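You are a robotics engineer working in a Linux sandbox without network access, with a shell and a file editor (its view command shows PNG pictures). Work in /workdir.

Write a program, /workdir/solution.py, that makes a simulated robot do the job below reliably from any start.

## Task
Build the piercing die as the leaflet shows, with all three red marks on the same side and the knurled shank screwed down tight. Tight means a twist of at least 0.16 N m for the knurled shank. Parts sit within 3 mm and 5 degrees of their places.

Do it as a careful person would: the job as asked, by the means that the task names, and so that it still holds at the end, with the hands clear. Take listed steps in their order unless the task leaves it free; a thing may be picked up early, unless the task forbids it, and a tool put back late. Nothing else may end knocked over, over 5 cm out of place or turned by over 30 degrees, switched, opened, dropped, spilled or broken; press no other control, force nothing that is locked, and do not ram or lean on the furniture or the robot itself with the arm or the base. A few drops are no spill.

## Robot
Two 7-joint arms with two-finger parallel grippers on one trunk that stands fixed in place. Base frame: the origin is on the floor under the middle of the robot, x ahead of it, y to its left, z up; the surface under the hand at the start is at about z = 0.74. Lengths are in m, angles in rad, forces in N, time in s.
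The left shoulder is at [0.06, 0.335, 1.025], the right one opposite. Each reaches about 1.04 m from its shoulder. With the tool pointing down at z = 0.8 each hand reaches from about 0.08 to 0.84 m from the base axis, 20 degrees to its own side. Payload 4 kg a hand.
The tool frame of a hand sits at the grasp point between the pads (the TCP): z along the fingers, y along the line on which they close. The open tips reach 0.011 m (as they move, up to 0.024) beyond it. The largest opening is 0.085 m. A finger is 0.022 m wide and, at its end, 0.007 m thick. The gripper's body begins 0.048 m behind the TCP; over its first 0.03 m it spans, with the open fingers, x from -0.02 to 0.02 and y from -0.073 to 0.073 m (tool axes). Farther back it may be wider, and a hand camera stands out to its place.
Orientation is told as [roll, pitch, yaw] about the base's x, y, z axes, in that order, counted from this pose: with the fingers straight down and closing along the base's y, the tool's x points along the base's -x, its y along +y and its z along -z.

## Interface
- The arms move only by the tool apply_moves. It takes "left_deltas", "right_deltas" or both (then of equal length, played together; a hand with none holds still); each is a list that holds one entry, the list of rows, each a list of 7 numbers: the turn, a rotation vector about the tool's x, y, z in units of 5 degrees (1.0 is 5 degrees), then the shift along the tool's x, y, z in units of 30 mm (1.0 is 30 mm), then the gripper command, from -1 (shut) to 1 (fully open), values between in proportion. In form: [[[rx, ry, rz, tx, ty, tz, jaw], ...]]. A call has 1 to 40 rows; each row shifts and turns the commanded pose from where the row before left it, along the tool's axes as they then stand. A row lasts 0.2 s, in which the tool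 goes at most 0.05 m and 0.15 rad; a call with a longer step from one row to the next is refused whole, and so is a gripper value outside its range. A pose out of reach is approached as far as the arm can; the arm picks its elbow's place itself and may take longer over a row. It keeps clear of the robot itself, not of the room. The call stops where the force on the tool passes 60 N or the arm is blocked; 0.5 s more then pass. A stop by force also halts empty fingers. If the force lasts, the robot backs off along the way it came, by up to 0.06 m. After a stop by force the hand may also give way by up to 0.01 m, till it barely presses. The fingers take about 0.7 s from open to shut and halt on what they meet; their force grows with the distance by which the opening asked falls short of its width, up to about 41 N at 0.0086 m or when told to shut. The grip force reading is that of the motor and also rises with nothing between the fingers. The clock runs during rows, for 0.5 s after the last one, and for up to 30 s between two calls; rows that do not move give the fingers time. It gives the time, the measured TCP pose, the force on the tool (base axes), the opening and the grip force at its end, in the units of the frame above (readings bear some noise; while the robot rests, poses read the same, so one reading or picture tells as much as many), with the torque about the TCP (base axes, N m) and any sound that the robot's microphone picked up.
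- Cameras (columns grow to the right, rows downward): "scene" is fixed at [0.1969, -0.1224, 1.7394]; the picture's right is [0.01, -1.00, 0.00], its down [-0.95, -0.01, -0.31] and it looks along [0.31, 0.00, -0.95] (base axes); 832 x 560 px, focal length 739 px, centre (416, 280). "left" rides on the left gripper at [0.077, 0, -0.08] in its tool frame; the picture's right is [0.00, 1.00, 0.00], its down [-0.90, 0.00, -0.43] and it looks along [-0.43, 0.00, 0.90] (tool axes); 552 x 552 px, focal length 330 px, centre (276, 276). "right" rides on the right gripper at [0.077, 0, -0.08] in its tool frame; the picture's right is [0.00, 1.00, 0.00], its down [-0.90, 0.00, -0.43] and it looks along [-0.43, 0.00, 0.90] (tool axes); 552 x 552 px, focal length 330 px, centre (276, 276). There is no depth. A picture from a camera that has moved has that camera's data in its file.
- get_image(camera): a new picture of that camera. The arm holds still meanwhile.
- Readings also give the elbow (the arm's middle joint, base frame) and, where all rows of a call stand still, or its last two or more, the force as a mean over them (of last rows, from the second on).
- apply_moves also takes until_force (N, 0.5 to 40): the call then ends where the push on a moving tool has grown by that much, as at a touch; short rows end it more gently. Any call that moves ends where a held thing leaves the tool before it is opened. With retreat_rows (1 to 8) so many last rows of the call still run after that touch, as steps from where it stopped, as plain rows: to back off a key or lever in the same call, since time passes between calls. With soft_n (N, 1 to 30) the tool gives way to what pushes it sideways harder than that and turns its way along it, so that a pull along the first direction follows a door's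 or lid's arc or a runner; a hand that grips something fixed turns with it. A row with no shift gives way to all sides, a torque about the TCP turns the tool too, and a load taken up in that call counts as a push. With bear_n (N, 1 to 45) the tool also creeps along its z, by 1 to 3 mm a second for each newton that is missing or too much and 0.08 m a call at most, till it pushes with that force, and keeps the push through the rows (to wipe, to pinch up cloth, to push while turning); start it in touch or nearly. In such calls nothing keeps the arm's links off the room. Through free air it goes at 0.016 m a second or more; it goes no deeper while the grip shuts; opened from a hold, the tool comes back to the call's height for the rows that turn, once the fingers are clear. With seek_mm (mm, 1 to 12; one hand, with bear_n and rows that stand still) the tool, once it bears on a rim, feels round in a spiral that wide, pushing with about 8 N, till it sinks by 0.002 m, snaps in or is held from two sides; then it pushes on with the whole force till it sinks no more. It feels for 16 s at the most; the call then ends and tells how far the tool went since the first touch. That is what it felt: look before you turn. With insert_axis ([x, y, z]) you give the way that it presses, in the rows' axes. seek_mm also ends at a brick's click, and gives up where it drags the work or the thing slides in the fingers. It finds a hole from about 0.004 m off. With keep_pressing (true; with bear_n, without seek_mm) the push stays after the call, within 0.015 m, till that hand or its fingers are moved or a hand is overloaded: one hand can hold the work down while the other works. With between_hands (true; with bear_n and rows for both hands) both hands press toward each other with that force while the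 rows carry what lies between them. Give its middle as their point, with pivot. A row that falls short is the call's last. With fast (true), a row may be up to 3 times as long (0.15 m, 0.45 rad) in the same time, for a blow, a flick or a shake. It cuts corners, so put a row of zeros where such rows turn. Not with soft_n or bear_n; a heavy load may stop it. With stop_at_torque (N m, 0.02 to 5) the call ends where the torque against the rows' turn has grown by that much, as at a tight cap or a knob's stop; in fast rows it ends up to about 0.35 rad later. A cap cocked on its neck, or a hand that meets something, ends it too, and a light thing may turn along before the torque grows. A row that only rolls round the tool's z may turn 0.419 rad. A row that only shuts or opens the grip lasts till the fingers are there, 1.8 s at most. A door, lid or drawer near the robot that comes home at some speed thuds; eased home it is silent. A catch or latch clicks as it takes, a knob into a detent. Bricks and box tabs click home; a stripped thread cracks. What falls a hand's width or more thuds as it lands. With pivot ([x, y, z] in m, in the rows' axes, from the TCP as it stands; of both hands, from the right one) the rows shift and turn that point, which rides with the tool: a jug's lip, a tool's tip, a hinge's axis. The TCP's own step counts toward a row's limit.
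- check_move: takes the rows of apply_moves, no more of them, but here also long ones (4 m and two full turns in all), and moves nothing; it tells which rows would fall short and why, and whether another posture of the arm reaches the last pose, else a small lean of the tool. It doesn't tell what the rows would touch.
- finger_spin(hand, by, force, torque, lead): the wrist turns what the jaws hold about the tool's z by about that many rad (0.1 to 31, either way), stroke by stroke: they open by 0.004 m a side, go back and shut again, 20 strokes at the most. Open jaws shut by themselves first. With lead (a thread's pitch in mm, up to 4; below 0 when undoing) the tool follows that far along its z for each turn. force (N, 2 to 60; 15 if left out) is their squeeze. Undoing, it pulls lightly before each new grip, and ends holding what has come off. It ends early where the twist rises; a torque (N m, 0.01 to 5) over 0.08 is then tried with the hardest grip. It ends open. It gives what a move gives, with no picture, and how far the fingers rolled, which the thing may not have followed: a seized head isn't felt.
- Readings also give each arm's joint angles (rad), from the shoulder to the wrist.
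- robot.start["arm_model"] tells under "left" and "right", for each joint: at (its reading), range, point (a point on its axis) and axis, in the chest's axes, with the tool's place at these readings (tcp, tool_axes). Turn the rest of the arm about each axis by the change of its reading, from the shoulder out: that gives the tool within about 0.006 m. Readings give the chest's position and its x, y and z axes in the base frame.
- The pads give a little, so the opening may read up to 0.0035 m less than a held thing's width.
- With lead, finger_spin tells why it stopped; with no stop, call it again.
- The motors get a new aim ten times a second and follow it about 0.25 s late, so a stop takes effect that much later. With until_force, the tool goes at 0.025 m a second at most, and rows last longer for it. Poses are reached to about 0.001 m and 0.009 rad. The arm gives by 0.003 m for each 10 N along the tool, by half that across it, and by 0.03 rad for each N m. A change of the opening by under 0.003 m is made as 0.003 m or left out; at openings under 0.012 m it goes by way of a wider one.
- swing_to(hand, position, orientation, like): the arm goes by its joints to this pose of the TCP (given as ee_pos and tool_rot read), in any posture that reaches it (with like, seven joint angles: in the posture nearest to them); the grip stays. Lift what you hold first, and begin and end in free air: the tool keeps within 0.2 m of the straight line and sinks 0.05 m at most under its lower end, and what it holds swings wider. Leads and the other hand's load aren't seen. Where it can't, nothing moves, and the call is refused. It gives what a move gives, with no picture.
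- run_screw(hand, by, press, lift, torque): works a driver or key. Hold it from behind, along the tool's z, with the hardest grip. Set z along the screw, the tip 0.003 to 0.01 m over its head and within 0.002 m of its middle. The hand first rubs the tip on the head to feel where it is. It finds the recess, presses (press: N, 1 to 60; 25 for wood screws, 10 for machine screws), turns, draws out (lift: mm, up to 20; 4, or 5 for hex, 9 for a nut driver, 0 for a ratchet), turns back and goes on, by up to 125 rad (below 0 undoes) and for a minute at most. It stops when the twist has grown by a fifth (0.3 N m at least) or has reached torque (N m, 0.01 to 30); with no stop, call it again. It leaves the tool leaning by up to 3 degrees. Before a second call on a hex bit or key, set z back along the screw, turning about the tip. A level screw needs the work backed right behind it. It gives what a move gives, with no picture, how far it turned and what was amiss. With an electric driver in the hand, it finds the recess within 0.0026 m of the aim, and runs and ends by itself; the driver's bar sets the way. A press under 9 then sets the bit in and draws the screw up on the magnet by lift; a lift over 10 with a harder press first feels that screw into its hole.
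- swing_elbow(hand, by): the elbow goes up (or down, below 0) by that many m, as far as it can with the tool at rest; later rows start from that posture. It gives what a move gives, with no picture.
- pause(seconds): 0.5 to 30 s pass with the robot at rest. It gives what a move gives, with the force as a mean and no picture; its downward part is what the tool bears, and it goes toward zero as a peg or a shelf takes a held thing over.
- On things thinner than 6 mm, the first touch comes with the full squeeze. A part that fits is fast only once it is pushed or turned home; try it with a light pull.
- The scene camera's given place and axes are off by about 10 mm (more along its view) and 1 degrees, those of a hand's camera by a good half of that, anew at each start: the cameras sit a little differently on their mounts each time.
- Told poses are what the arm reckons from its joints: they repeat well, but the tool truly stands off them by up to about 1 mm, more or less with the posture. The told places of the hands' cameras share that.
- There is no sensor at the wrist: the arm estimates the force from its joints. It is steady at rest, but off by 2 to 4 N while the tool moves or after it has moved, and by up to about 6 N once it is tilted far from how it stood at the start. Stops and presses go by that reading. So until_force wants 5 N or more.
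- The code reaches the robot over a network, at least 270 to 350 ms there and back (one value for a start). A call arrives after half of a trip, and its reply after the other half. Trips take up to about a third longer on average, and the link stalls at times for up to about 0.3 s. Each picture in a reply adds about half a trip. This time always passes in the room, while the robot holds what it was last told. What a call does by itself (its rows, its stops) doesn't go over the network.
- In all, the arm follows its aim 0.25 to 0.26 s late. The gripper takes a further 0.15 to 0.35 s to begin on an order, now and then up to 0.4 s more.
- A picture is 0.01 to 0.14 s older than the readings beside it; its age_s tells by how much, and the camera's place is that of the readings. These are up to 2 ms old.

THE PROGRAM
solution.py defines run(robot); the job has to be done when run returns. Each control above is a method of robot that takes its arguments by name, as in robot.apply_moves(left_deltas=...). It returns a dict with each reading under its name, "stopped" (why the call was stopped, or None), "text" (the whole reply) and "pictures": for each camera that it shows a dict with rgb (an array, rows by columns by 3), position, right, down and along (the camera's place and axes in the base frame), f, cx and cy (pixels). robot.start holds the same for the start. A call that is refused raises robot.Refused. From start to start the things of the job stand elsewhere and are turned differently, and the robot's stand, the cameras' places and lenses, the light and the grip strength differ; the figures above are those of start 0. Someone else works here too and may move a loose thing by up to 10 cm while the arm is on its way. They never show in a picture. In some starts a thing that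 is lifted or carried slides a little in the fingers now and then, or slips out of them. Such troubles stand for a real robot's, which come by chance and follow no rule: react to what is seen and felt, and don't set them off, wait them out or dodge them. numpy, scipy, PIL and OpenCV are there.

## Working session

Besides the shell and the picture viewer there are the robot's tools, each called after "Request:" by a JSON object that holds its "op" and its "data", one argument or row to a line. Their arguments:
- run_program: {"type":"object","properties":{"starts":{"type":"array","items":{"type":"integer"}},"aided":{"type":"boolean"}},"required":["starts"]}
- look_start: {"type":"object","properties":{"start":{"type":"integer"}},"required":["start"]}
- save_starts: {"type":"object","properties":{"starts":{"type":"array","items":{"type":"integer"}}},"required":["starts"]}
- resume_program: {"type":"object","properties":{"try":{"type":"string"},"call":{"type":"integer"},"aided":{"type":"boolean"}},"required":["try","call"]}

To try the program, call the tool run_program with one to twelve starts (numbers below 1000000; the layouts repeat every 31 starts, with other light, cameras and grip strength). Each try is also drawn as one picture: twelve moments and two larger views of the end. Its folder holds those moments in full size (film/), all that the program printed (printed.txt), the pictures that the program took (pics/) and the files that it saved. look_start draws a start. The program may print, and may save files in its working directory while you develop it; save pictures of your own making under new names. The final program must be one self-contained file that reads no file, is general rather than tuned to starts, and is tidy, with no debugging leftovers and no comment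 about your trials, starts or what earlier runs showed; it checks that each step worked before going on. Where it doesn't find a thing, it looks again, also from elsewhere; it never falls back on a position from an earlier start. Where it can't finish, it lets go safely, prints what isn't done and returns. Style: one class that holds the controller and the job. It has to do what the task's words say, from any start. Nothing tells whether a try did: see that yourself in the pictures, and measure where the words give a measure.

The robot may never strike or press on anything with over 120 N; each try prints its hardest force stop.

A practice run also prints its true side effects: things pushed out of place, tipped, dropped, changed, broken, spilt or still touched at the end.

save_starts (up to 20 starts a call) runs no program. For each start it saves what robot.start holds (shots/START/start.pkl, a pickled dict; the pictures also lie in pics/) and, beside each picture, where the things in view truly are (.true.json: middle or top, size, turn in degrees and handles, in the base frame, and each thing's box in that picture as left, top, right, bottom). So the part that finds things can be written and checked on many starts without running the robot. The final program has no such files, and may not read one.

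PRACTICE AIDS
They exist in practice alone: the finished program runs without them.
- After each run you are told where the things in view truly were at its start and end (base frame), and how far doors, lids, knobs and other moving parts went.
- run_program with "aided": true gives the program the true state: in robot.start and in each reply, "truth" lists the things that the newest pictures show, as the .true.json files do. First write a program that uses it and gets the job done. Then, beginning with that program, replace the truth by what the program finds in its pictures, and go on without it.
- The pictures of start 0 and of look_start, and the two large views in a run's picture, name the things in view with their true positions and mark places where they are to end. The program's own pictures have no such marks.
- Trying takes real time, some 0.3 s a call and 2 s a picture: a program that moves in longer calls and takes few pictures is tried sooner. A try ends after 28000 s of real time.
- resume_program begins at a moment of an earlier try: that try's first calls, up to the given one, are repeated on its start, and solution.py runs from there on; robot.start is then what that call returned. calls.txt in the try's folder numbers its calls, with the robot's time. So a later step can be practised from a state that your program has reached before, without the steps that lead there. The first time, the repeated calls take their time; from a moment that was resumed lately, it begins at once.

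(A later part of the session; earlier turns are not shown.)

View /workdir/dev/a.png

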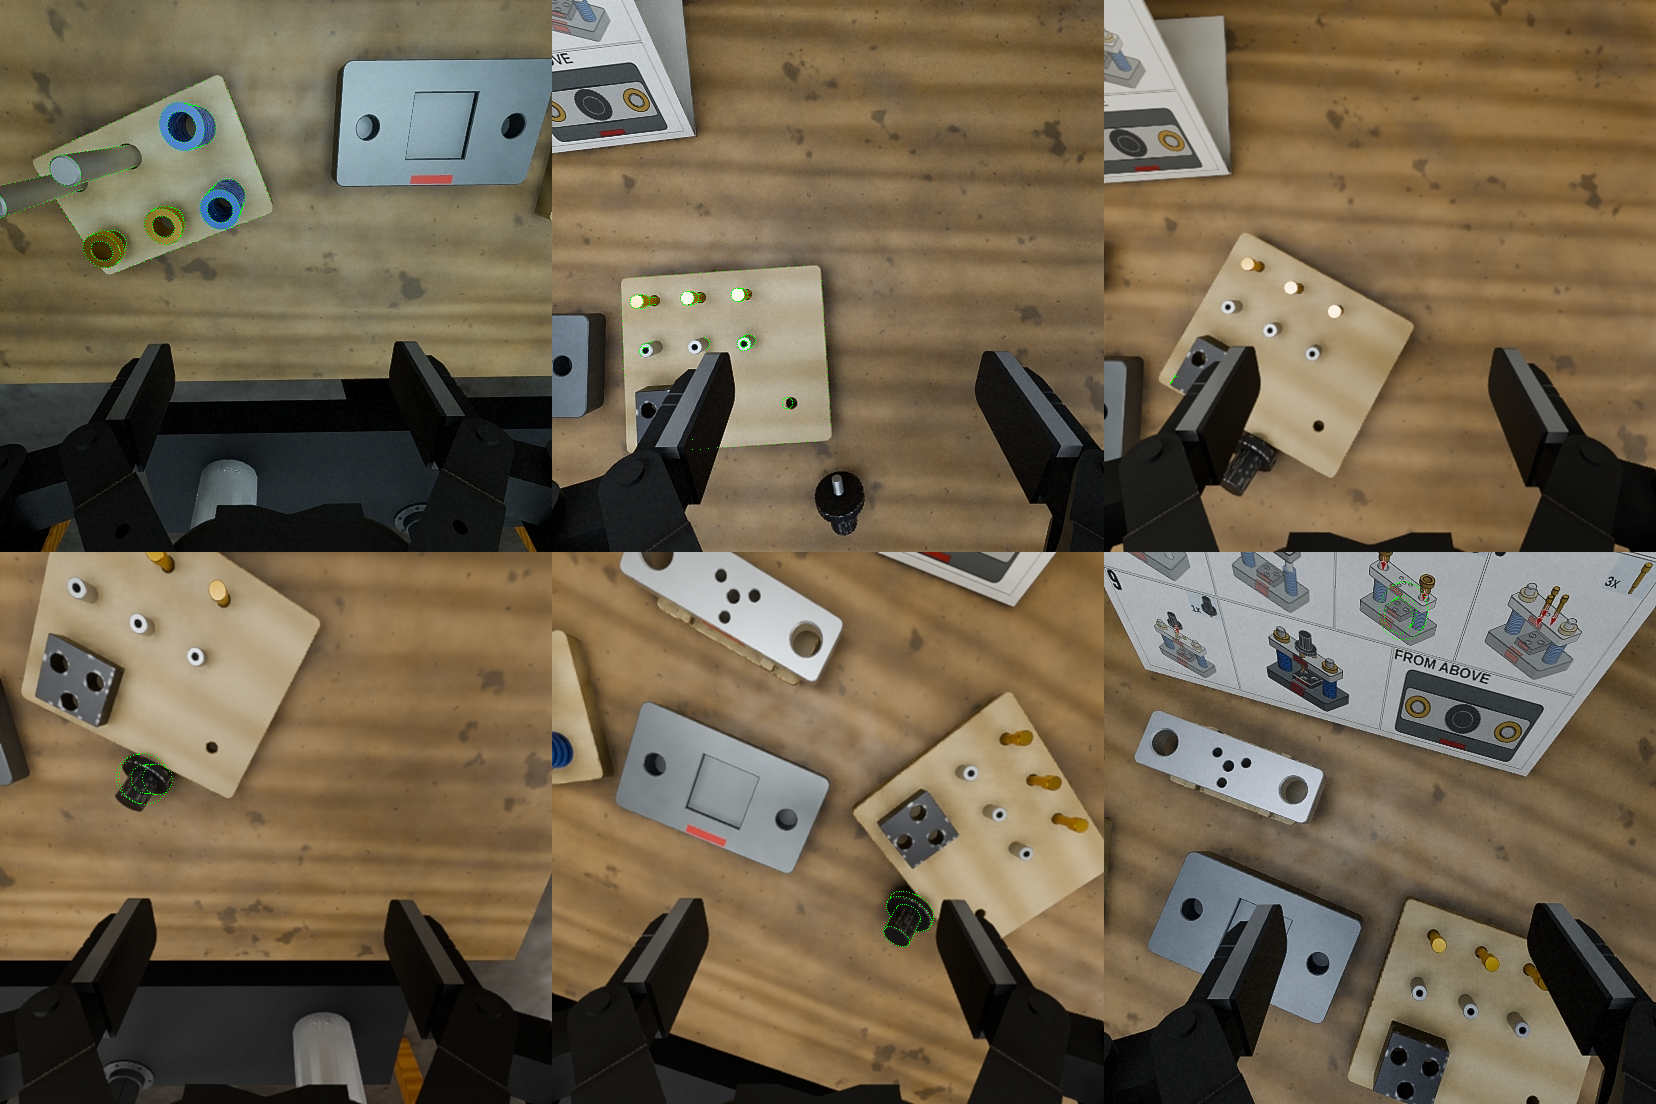

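```bash
cd /workdir && ls -la . dev runs && cat dev/vision.py
```

```text
.:
total 36
drwxr-xr-x  7 agent agent 4096 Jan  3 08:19 .
drwxr-xr-x 22 root  root  4096 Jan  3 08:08 ..
drwxr-xr-x  2 agent agent 4096 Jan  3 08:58 dev
drwxr-xr-x  2 agent agent 4096 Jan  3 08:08 pics
drwxr-xr-x 12 agent agent 4096 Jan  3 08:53 runs
drwxr-xr-x 33 agent agent 4096 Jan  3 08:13 shots
-rw-r--r--  1 agent agent 3381 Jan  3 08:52 solution.py
drwxr-xr-x  3 agent agent 4096 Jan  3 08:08 start0

dev:
total 27940
drwxr-xr-x 2 agent agent    4096 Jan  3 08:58 .
drwxr-xr-x 7 agent agent    4096 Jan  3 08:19 ..
-rw-r--r-- 1 agent agent 2459708 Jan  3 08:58 a.png
-rw-r--r-- 1 agent agent 4455412 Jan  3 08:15 b.png
-rw-r--r-- 1 agent agent    1254 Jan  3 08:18 ba.pkl
-rw-r--r-- 1 agent agent    2552 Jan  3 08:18 ba.py
-rw-r--r-- 1 agent agent    1444 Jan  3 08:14 base.py
-rw-r--r-- 1 agent agent    2185 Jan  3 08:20 base2.py
-rw-r--r-- 1 agent agent     853 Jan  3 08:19 col.py
-rw-r--r-- 1 agent agent     684 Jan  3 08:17 crop.py
-rw-r--r-- 1 agent agent    2550 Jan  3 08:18 geo.py
-rw-r--r-- 1 agent agent 4156267 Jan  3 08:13 m0.png
-rw-r--r-- 1 agent agent 4112868 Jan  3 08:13 m1.png
-rw-r--r-- 1 agent agent 4056163 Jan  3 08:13 m2.png
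-rw-r--r-- 1 agent agent 4215859 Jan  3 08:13 m3.png
-rw-r--r-- 1 agent agent 4330062 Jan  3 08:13 m4.png
-rw-r--r-- 1 agent agent  703663 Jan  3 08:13 m5.png
-rw-r--r-- 1 agent agent     385 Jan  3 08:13 mont.py
-rw-r--r-- 1 agent agent    1870 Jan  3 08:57 o1
-rw-r--r-- 1 agent agent    1833 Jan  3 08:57 o2
-rw-r--r-- 1 agent agent    1804 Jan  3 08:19 parts0.py
-rw-r--r-- 1 agent agent     795 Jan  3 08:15 show.py
-rw-r--r-- 1 agent agent     785 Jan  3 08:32 side.py
-rw-r--r-- 1 agent agent     847 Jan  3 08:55 t1.py
-rw-r--r-- 1 agent agent     447 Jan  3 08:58 t2.py
-rw-r--r-- 1 agent agent     765 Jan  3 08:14 tr.py
-rw-r--r-- 1 agent agent    1207 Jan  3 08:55 tv.py
-rw-r--r-- 1 agent agent   21867 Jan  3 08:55 vision.py

runs:
total 48
drwxr-xr-x 12 agent agent 4096 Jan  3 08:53 .
drwxr-xr-x  7 agent agent 4096 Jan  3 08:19 ..
drwxr-xr-x  4 agent agent 4096 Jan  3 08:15 003_start0
drwxr-xr-x  4 agent agent 4096 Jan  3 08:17 004_start0
drwxr-xr-x  4 agent agent 4096 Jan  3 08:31 005_start0
drwxr-xr-x  4 agent agent 4096 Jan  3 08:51 006_start0
drwxr-xr-x  4 agent agent 4096 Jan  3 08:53 007_start1
drwxr-xr-x  4 agent agent 4096 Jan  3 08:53 007_start23
drwxr-xr-x  4 agent agent 4096 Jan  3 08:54 007_start25
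drwxr-xr-x  4 agent agent 4096 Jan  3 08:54 007_start30
drwxr-xr-x  4 agent agent 4096 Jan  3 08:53 007_start6
drwxr-xr-x  4 agent agent 4096 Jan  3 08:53 007_start8
"""Build the piercing die of the leaflet with a two-armed robot.

Things are found by matching the edges of simple solid models to the pictures of
the hand cameras, whose mounts are calibrated on the lower die shoe. For every
part a grasp is planned that reaches both the part and its seat; the part is
measured again in the fingers, lowered under a force guard and checked by sight.

Lengths are in millimetres and angles in radians; poses are 4 x 4 matrices in the
base frame. A thing's own frame has its origin at its foot and z up, and its x
points away from the red mark.
"""
import itertools
from types import SimpleNamespace as Record

import cv2
import numpy as np
from scipy.spatial.transform import Rotation

TABLE = 740.0
UP = np.array([0.0, 0.0, 1.0])
PILLAR_PLACES = [(0, -66), (0, 66)]
PUNCH_PLACES = [(8.5, 14.72), (8.5, -14.72), (-17, 0)]
SHANK_HOLDER = (-50, -62)

# Ranges of log(red / blue) on a surface.
GREY, BLUE, BRASS, WOOD = (-0.45, 0.33), (-9, -0.3), (0.45, 9), (0.2, 1.1)


def shape(solids, tint, holes=(), pocket=None):
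    """A solid is (half length, half width, bottom, top), or (radius, 0, bottom, top)
    if it is round; a hole is (x, y, z, radius) and a pocket (half side, z)."""
    return Record(solids=solids, tint=tint, holes=holes, pocket=pocket, round=not solids[0][1],
                  height=solids[-1][3], radius=max(np.hypot(a, b) for a, b, _, _ in solids))


SHAPES = {
    "lower die shoe": shape([(51.2, 91.2, 0, 28)], GREY,
                            [(x, y, 26.7, 10.25) for x, y in PILLAR_PLACES], (27.8, 26.2)),
    "upper die shoe": shape([(27, 88, 0, 20)], GREY,
                            [(x, y, 19.2, 12.5) for x, y in PILLAR_PLACES]
                            + [(x, y, 20, 4.4) for x, y in PUNCH_PLACES] + [(0, 0, 20, 5)]),
    "die block": shape([(26.8, 26.8, 0, 20)], GREY, [(x, y, 20, 7.6) for x, y in PUNCH_PLACES]),
    "die insert": shape([(6.7, 0, 0, 20)], GREY, [(0, 0, 20, 3.4), (0, 0, 0, 3.4)]),
    "guide pillar": shape([(9.9, 0, 1, 123)], GREY),
    "die spring": shape([(16.6, 0, 0, 58)], BLUE, [(0, 0, 58, 10.7), (0, 0, 0, 10.7)]),
    "guide bush": shape([(12.2, 0, 0, 18), (17.5, 0, 18, 28)], BRASS,
                        [(0, 0, 28, 10.3), (0, 0, 0, 10.3)]),
    "piercing punch": shape([(3, 0, 0, 14), (4, 0, 14, 42), (6.5, 0, 42, 52)], BRASS),
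    "knurled shank": shape([(4, 0, 0, 18), (24.7, 0, 18, 26), (13.8, 0, 26, 58)], GREY),
    "pillar board": shape([(65, 100, 0, 20)], WOOD),
    "punch board": shape([(90, 105, 0, 24)], WOOD, [(*SHANK_HOLDER, 24, 5.5)]),
    "shoe rest": shape([(24, 66, 0, 5)], WOOD),
}

# How the kit is laid out on its two boards: kind and foot in the board's frame.
KITS = {
    "pillar board": [("guide pillar", (34, y, 4)) for y in (10, 70)]
    + [("die spring", (x, -62, 20)) for x in (34, -34)]
    + [("guide bush", (-34, y, 20)) for y in (2, 70)],
    "punch board": [("die block", (-50, 55, 24))]
    + [("die insert", (16, y, 24)) for y in (70, 22, -26)]
    + [("piercing punch", (64, y, 4)) for y in (70, 22, -26)],
}


# ---------------------------------------------------------------- geometry

def turn(x=0.0, y=0.0, z=0.0):
    """The pose that turns by a rotation vector."""
    pose = np.eye(4)
    pose[:3, :3] = cv2.Rodrigues(np.array([x, y, z], float))[0]
    return pose


def shift(x=0.0, y=0.0, z=0.0):
    pose = np.eye(4)
    pose[:3, 3] = x, y, z
    return pose


inverse = np.linalg.inv
norm = np.linalg.norm


def apply(pose, points):
    return np.asarray(points, float) @ pose[:3, :3].T + pose[:3, 3]


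def rotation_of(pose):
    return Rotation.from_matrix(pose[:3, :3]).as_rotvec()


def yaw_of(pose):
    return np.arctan2(pose[1, 0] - pose[0, 1], pose[0, 0] + pose[1, 1])


def tilt_of(pose):
    return np.arccos(np.clip(pose[2, 2], -1, 1))


def wrapped(angle):
    return (angle + np.pi) % (2 * np.pi) - np.pi


def thing(kind, pose):
    return Record(kind=kind, shape=SHAPES[kind], pose=pose)


def middle(item):
    return apply(item.pose, UP * item.shape.height / 2)


def without(items, *others):
    return [item for item in items if not any(item is other for other in others)]


def distance_to(item, points):
    """Signed distance of points from a thing's solids."""
    x, y, z = apply(inverse(item.pose), points).T
    nearest = np.inf
    for a, b, bottom, top in item.shape.solids:
        sides = [abs(x) - a, abs(y) - b] if b else [np.hypot(x, y) - a]
        over = np.array(sides + [np.maximum(bottom - z, z - top)])
        distance = norm(np.maximum(over, 0), axis=0) + np.minimum(over.max(0), 0)
        nearest = np.minimum(nearest, distance)
    return nearest


def hidden_by(item, points, eye):
    """Which points have one of the thing's solids between them and the eye."""
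    back = inverse(item.pose)
    start = apply(back, points)
    ray = apply(back, eye) - start + 1e-9
    ray /= norm(ray, axis=1, keepdims=True)
    hidden = np.zeros(len(start), bool)
    for a, b, bottom, top in item.shape.solids:
        low = (np.array([-a, -b, bottom]) + 0.3 - start) / ray
        high = (np.array([a, b, top]) - 0.3 - start) / ray
        enter, leave = np.minimum(low, high), np.maximum(low, high)
        if not b:
            square = (ray[:, :2] ** 2).sum(1)
            mid = -(ray * start)[:, :2].sum(1) / square
            half = mid ** 2 - ((start[:, :2] ** 2).sum(1) - (a - 0.3) ** 2) / square
            half = np.sqrt(np.maximum(half, 0))
            enter[:, :2], leave[:, :2] = (mid - half)[:, None], (mid + half)[:, None]
        hidden |= np.maximum(enter.max(1), 3) < leave.min(1)
    return hidden


def circle_edge(x, y, z, radius):
    """Edge samples are rows of a point and the edge's direction there."""
    angle = np.linspace(0, 2 * np.pi, int(14 + 1.5 * radius), endpoint=False)
    cos, sin = np.cos(angle), np.sin(angle)
    return np.c_[x + radius * cos, y + radius * sin, z + 0 * angle, -sin, cos, 0 * angle]


def line_edge(start, end):
    way = np.subtract(end, start)
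    count = int(np.clip(norm(way) / 3, 2, 22))
    along = (np.arange(count)[:, None] + 0.5) / count
    return np.c_[start + along * way, np.tile(way / norm(way), (count, 1))]


def rectangle_edges(a, b, z):
    trim = 0.12 * b
    return ([line_edge((s * a, trim - b, z), (s * a, b - trim, z)) for s in (-1, 1)]
            + [line_edge((trim - a, s * b, z), (a - trim, s * b, z)) for s in (-1, 1)])


def outline(item, eye, others=()):
    """The thing's edges as seen from the eye: points and directions in the base frame."""
    local_eye = apply(inverse(item.pose), eye)
    edges = [circle_edge(*hole) for hole in item.shape.holes]
    if item.shape.pocket:
        side, z = item.shape.pocket
        edges += rectangle_edges(side, side, z)
    for a, b, bottom, top in item.shape.solids:
        if b:
            edges += rectangle_edges(a, b, top)
            continue
        edges += [circle_edge(0, 0, bottom, a), circle_edge(0, 0, top, a)]
        if norm(local_eye[:2]) > 1.5 * a:
            bearing = np.arctan2(local_eye[1], local_eye[0])
            for side in (-1, 1):
                angle = bearing + side * np.arccos(a / norm(local_eye[:2]))
                x, y = a * np.cos(angle), a * np.sin(angle)
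                edges.append(line_edge((x, y, bottom), (x, y, top)))
    edges = np.vstack(edges)
    points, directions = apply(item.pose, edges[:, :3]), edges[:, 3:] @ item.pose[:3, :3].T
    for other in [item] + without(others, item):
        seen = ~hidden_by(other, points, eye)
        points, directions = points[seen], directions[seen]
    return points, directions


def underside(form, tilt):
    """Height of a round shape's lowest point over its origin when it is tilted."""
    return min(z * np.cos(tilt) - a * np.sin(tilt) for a, _, *ends in form.solids for z in ends)


def resting_tilts(form):
    """The tilts at which a shape can lie on a level surface, upright first."""
    if not form.round:
        return [0.0]
    rims = np.float32([(s * a, z) for a, _, *ends in form.solids for z in ends for s in (-1, 1)])
    hull = cv2.convexHull(rims)[:, 0]
    sides = np.roll(hull, -1, axis=0) - hull
    tilts = {round(abs(float(np.arctan2(dz, dr))), 3) for dr, dz in sides if np.hypot(dr, dz) > 14}
    return sorted(t for t in tilts | {0.0} if t < 3 or len(form.solids) > 1)


def resting_pose(form, tilt, yaw):
    """A shape lying on the plane z = 0 with its middle over the origin."""
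    lift = -underside(form, tilt) if tilt else 0
    return turn(z=yaw) @ shift(-form.height / 2 * np.sin(tilt), 0, lift) @ turn(y=tilt)


# ---------------------------------------------------------------- pictures

def make_view(picture, mount, blinds=()):
    """A picture with its camera; blinds are things that hide a part of it."""
    told = shift(*np.multiply(picture["position"], 1000))
    axes = np.c_[picture["right"], picture["down"], picture["along"]]
    told[:3, :3] = Rotation.from_matrix(axes).as_matrix()
    rgb = cv2.GaussianBlur(np.asarray(picture["rgb"], np.float32) / 255, (0, 0), 0.8)
    lens = np.array([[picture["f"], 0, picture["cx"] - 0.5],
                     [0, picture["f"], picture["cy"] - 0.5], [0, 0, 1]])
    return Record(told=told, pose=told @ mount, lens=lens, blinds=list(blinds),
                  lab=cv2.cvtColor(rgb, cv2.COLOR_RGB2Lab) * np.float32([1, 1, 1.4]),
                  tint=np.log((rgb[..., 0] + 0.04) / (rgb[..., 2] + 0.04)))


def project(view, points):
    rays = apply(inverse(view.pose), points) @ view.lens.T
    return rays[:, :2] / np.maximum(rays[:, 2:], 1)


def sample(image, pixels):
    pixels = np.float32(pixels)
    return cv2.remap(image, pixels[..., 0], pixels[..., 1], cv2.INTER_CUBIC,
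                     borderMode=cv2.BORDER_REPLICATE)


def in_picture(view, pixels):
    return ((pixels > 4) & (pixels < np.array(view.tint.shape[::-1]) - 5)).all(1)


def match_edges(view, items, scene, reach):
    """For each visible model edge, the picture's edge within so many pixels across it."""
    edges = [outline(item, view.pose[:3, 3], scene + view.blinds) for item in items]
    points, directions = (np.vstack(column) for column in zip(*edges))
    inside = in_picture(view, project(view, points))
    if inside.sum() < 8:
        return None
    points, directions = points[inside], directions[inside]
    pixels = project(view, points)
    along = project(view, points + 0.1 * directions) - pixels
    along /= norm(along, axis=1, keepdims=True) + 1e-12
    across = np.c_[-along[:, 1], along[:, 0]]
    steps = np.arange(-reach - 0.75, reach + 0.8, 0.25)
    track = pixels[:, None] + steps[:, None] * across[:, None]
    profile = sum(sample(view.lab, track + k * along[:, None]) for k in (-1.5, 0, 1.5)) / 3
    slope = norm(profile[:, 4:] - profile[:, :-4], axis=2)
    before, here, after, steps = slope[:, :-2], slope[:, 1:-1], slope[:, 2:], steps[3:-3]
    peaks = np.where((here >= before) & (here >= after), here, 0)
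    best = np.arange(len(points)), (np.sqrt(peaks) * np.exp(-0.4 * (steps / reach) ** 2)).argmax(1)
    bend = np.minimum(before[best] - 2 * here[best] + after[best], -1e-6)
    offset = steps[best[1]] + np.clip(0.125 * (before[best] - after[best]) / bend, -0.2, 0.2)
    return Record(points=points, across=across, found=pixels + offset[:, None] * across,
                  strength=np.clip((peaks[best] - 0.8) / 1.7, 0, 1))


def support(view, items, scene):
    """The share of the things' visible outline that the picture bears out."""
    match = match_edges(view, items, scene, 1.25)
    return float(match.strength.sum() / max(len(match.points), 16)) if match else 0.0


def tint_share(view, item, scene):
    """The share of the thing's visible upper surface that has the right colour."""
    a, b, _, top = item.shape.solids[-1]
    tilt = tilt_of(item.pose)
    if b:
        points = np.vstack(rectangle_edges(0.8 * a, 0.9 * b, top))[:, :3]
    elif tilt < 1 or tilt > 2.6:
        a, z = (a, top) if tilt < 1 else (item.shape.solids[0][0], 0)
        points = circle_edge(0, 0, z, 0.75 * a)[:, :3]
    else:
        side = item.pose[2, :2] / np.sin(tilt)
        points = np.vstack([line_edge((*side * a, bottom), (*side * a, top))[:, :3]
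                            for a, _, bottom, top in item.shape.solids])
    points = apply(item.pose, points)
    seen = in_picture(view, project(view, points))
    for other in without(scene, item) + view.blinds:
        seen &= ~hidden_by(other, points, view.pose[:3, 3])
    if not seen.any():
        return 0.0
    tint = sample(view.tint, project(view, points[seen])[None])
    return float(np.mean((tint > item.shape.tint[0]) & (tint < item.shape.tint[1])))


def nudge(values):
    """The small motion for three shifts and a rotation vector."""
    return shift(*values[:3]) @ turn(*values[3:])


def solve(misfit, values, spread, strength, scale):
    """Robust least squares on edge misfits, held near zero by the values' spread."""
    spread = np.maximum(spread, 1e-6)
    for _ in range(3):
        error = misfit(values)
        slope = np.array([misfit(values + step) - error for step in np.diag(spread * 1e-3)]).T * 1e3
        weight = 0.6 * strength / (1 + (error / scale) ** 2)
        matrix = slope.T @ (weight[:, None] * slope) + np.eye(len(values))
        pull = slope.T @ (weight * error) + values / spread
        values = values - spread * np.linalg.solve(matrix, pull)
    return values


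def misfit_of(view, match, motion):
    return ((project(view, apply(motion, match.points)) - match.found) * match.across).sum(1)


def refine(view, items, scene, spread, frame=None, reaches=(6, 4, 2.5, 1.5)):
    """Move things as one body onto the picture's edges, and return their support.

    spread tells how far they may shift along and turn about the frame's axes.
    """
    frame = shift(*middle(items[0])) if frame is None else frame
    values = np.zeros(6)
    for reach in reaches:
        match = match_edges(view, items, scene, reach)
        if match is None:
            return 0.0
        undo = inverse(frame @ nudge(values))
        values = solve(lambda v: misfit_of(view, match, frame @ nudge(v) @ undo),
                       values, spread, match.strength, max(0.5, reach / 3))
        for item in items:
            item.pose = frame @ nudge(values) @ undo @ item.pose
    return support(view, items, scene)


def fit_mount(views, items):
    """The camera mount that makes several views of things on the table agree."""
    mount = inverse(views[0].told) @ views[0].pose
    spread = np.array([8, 8, 8, 0.012, 0.012, 0.012] + [10, 10, 0.1] * len(items))
    frames = [shift(*middle(item)) for item in items]

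    def motion(values, index):
        x, y, yaw = values[6 + 3 * index:9 + 3 * index]
        return frames[index] @ nudge([x, y, 0, 0, 0, yaw])

    def misfit(values):
        for view in views:
            view.pose = view.told @ mount @ nudge(values[:6])
        return np.concatenate([misfit_of(view, match, motion(values, index) @ undo[index])
                               for view, index, match in matches])

    values = np.zeros(len(spread))
    for reach in (10, 6, 4, 2.5, 1.5, 1.5):
        matches = [(view, index, match_edges(view, [item], items, reach))
                   for view in views for index, item in enumerate(items)]
        matches = [entry for entry in matches if entry[2]]
        undo = [inverse(motion(values, index)) for index in range(len(items))]
        strength = np.concatenate([match.strength for _, _, match in matches])
        values = solve(misfit, values, spread, strength, max(0.5, reach / 3))
        for index, item in enumerate(items):
            item.pose = motion(values, index) @ undo[index] @ item.pose
    misfit(values)
    return mount @ nudge(values[:6])


def plan_view(view, slack):
    """The picture as if the camera looked straight down: edges by direction, and tint."""
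    focal, half = view.lens[0, 0], 450
    axis = view.pose[:3, 2]
    corner = np.clip(focal * axis[:2] / -axis[2], -1.2 * focal, 1.2 * focal) - half
    rays = np.array([[1, 0, corner[0]], [0, 1, corner[1]], [0, 0, -focal]])
    warp = view.lens @ view.pose[:3, :3].T @ rays

    def warped(image):
        return cv2.warpPerspective(image, warp, (2 * half, 2 * half),
                                   flags=cv2.INTER_LINEAR | cv2.WARP_INVERSE_MAP)

    lab = warped(view.lab)
    valid = cv2.erode(np.floor(warped(np.ones_like(view.tint)) + 0.01), np.ones((5, 5)))
    dx, dy = cv2.Sobel(lab, -1, 1, 0) / 8, cv2.Sobel(lab, -1, 0, 1) / 8
    xx, xy, yy = (np.einsum("ijk,ijk->ij", a, b) for a, b in ((dx, dx), (dx, dy), (dy, dy)))
    size = np.hypot(xx - yy, 2 * xy) + 1e-9
    strength = valid * size / (size + 6) / size
    disc = cv2.getStructuringElement(cv2.MORPH_ELLIPSE, (2 * slack + 1,) * 2)
    edges = []
    for angle in np.float32(np.arange(12) * np.pi / 6):
        agree = (yy - xx) * np.cos(angle) - 2 * xy * np.sin(angle)
        layer = cv2.dilate(strength * np.maximum(agree - 0.6 * size, 0) / 0.4, disc)
        edges.append(np.pad(cv2.GaussianBlur(layer, (0, 0), 0.7 * slack)[1:-1, 1:-1], 1))
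    return Record(focal=focal, corner=corner, edges=np.array(edges),
                  tint=np.where(valid > 0, warped(view.tint), np.nan))


def rough_places(view, kind, extras, tilts, levels, centre, radius):
    """Poses near the centre at which a thing's outline, seen from above, fits best."""
    form, eye = SHAPES[kind], view.pose[:3, 3]
    step = np.clip(form.radius / 12, 1.5, 5)
    flat = plan_view(view, int(np.clip(round(0.7 * step * view.lens[0, 0] / (eye[2] - TABLE)), 1, 6)))

    def cells(points, places):
        scale = np.float32(flat.focal / np.maximum(eye[2] - points[:, 2], 20))
        return [np.clip(np.float32(points[:, k] - eye[k]) * scale - np.float32(flat.corner[k] - 0.5)
                        + places[:, k, None] * scale, 0, len(flat.tint) - 1).astype(np.int32)
                for k in (1, 0)]

    ticks = np.arange(-radius, radius + step, step)
    grid = np.float32(np.stack(np.meshgrid(ticks, ticks), -1).reshape(-1, 2) + centre[:2])
    tinted = cv2.blur(np.float32((flat.tint > form.tint[0]) & (flat.tint < form.tint[1])), (5, 5))
    tinted = cv2.dilate(tinted, np.ones((9, 9))) > 0.5
    heights = levels(grid)
    found = []
    for tilt, level in itertools.product(tilts, np.unique(heights)):
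        top = middle(thing(kind, shift(z=level) @ resting_pose(form, tilt, 0)))
        top[2] += 0 if tilt else form.height / 2
        places = grid[heights == level]
        places = places[tinted[tuple(cells(top[None], places))][:, 0]]
        size = max(form.radius, form.height / 2)
        count = 1 if form.round and abs(np.sin(tilt)) < 0.01 else int(np.clip(3 * size / step, 24, 72))
        for yaw in np.arange(count if len(places) else 0) * 2 * np.pi / count:
            pose = shift(z=level) @ resting_pose(form, tilt, yaw)
            items = [thing(kind, pose)] + [thing(k, pose @ shift(*at)) for k, at in extras]
            edges = [outline(item, UP * (level + 2000), items) for item in items]
            points, directions = (np.vstack(column) for column in zip(*edges))
            points, directions = (rows[::1 + len(points) // 90] for rows in (points, directions))
            layer = np.rint(np.arctan2(directions[:, 1], directions[:, 0]) * 12 / np.pi).astype(int)
            scores = flat.edges[(layer % 12, *cells(points, places))].mean(1)
            for _ in range(3):
                best = scores.argmax()
                found.append((float(scores[best]), shift(*places[best]) @ pose))
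                scores[norm(places - places[best], axis=1) < 10] = 0
    return [pose for score, pose in sorted(found, key=lambda entry: -entry[0]) if score > 0.25]


def search(view, kind, scene, centre, radius, levels, tilts=(0.0,), extras=(), play=1.0):
    """The best match of a thing in a picture: (quality from 0 to 1, thing or None).

    levels gives the height of the ground at places, extras are things that stand
    on the one sought, and play is the doubt about its height.
    """
    tried, best = [], (0.0, None)
    for pose in rough_places(view, kind, extras, tilts, levels, np.array(centre), radius):
        item = thing(kind, pose)
        if any(other.kind == kind and norm(middle(other) - middle(item)) < 10 for other in scene):
            continue
        if any(norm(pose[:3, 3] - old[:3, 3]) < 10 and norm(pose[:3, :3] - old[:3, :3]) < 0.4
               for old in tried):
            continue
        tried.append(pose)
        items = [item] + [thing(k, pose @ shift(*at)) for k, at in extras]
        lean = 0.04 if tilt_of(pose) > 0.1 else 0.002 * play
        quality = refine(view, items, scene + items, [5, 5, play, lean, lean, 0.1])
        quality *= min(1.0, 0.3 + tint_share(view, item, scene + items))
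        if quality > best[0]:
            best = quality, item
        if len(tried) == 4 + 4 * len(tilts):
            break
    return best


# ---------------------------------------------------------------- the hand

def tip_length(opening):
    """How far the finger tips reach beyond the tool's point."""
    return np.sqrt(57.2 ** 2 - (opening / 2 - 5.4) ** 2) - 32.8


def finger_blinds(tool, opening):
    """Boxes round the fingers, for what they hide from the hand's camera."""
    tip, half = tip_length(opening), opening / 2
    boxes = [(12.5, half - 0.2, half + 15, tip - 40, tip + 1.5), (20, half, half + 36, -60, tip - 38)]
    return [Record(shape=shape([(x, (outer - inner) / 2, back, front)], GREY),
                   pose=tool @ shift(y=side * (inner + outer) / 2))
            for x, inner, outer, back, front in boxes for side in (-1, 1)]


def tool_pose(reading, hand):
    pose = shift(*np.multiply(reading[hand + "_ee_pos"], 1000))
    pose[:3, :3] = Rotation.from_euler("xyz", reading[hand + "_tool_rot"]).as_matrix()
    return pose @ turn(y=np.pi)
```

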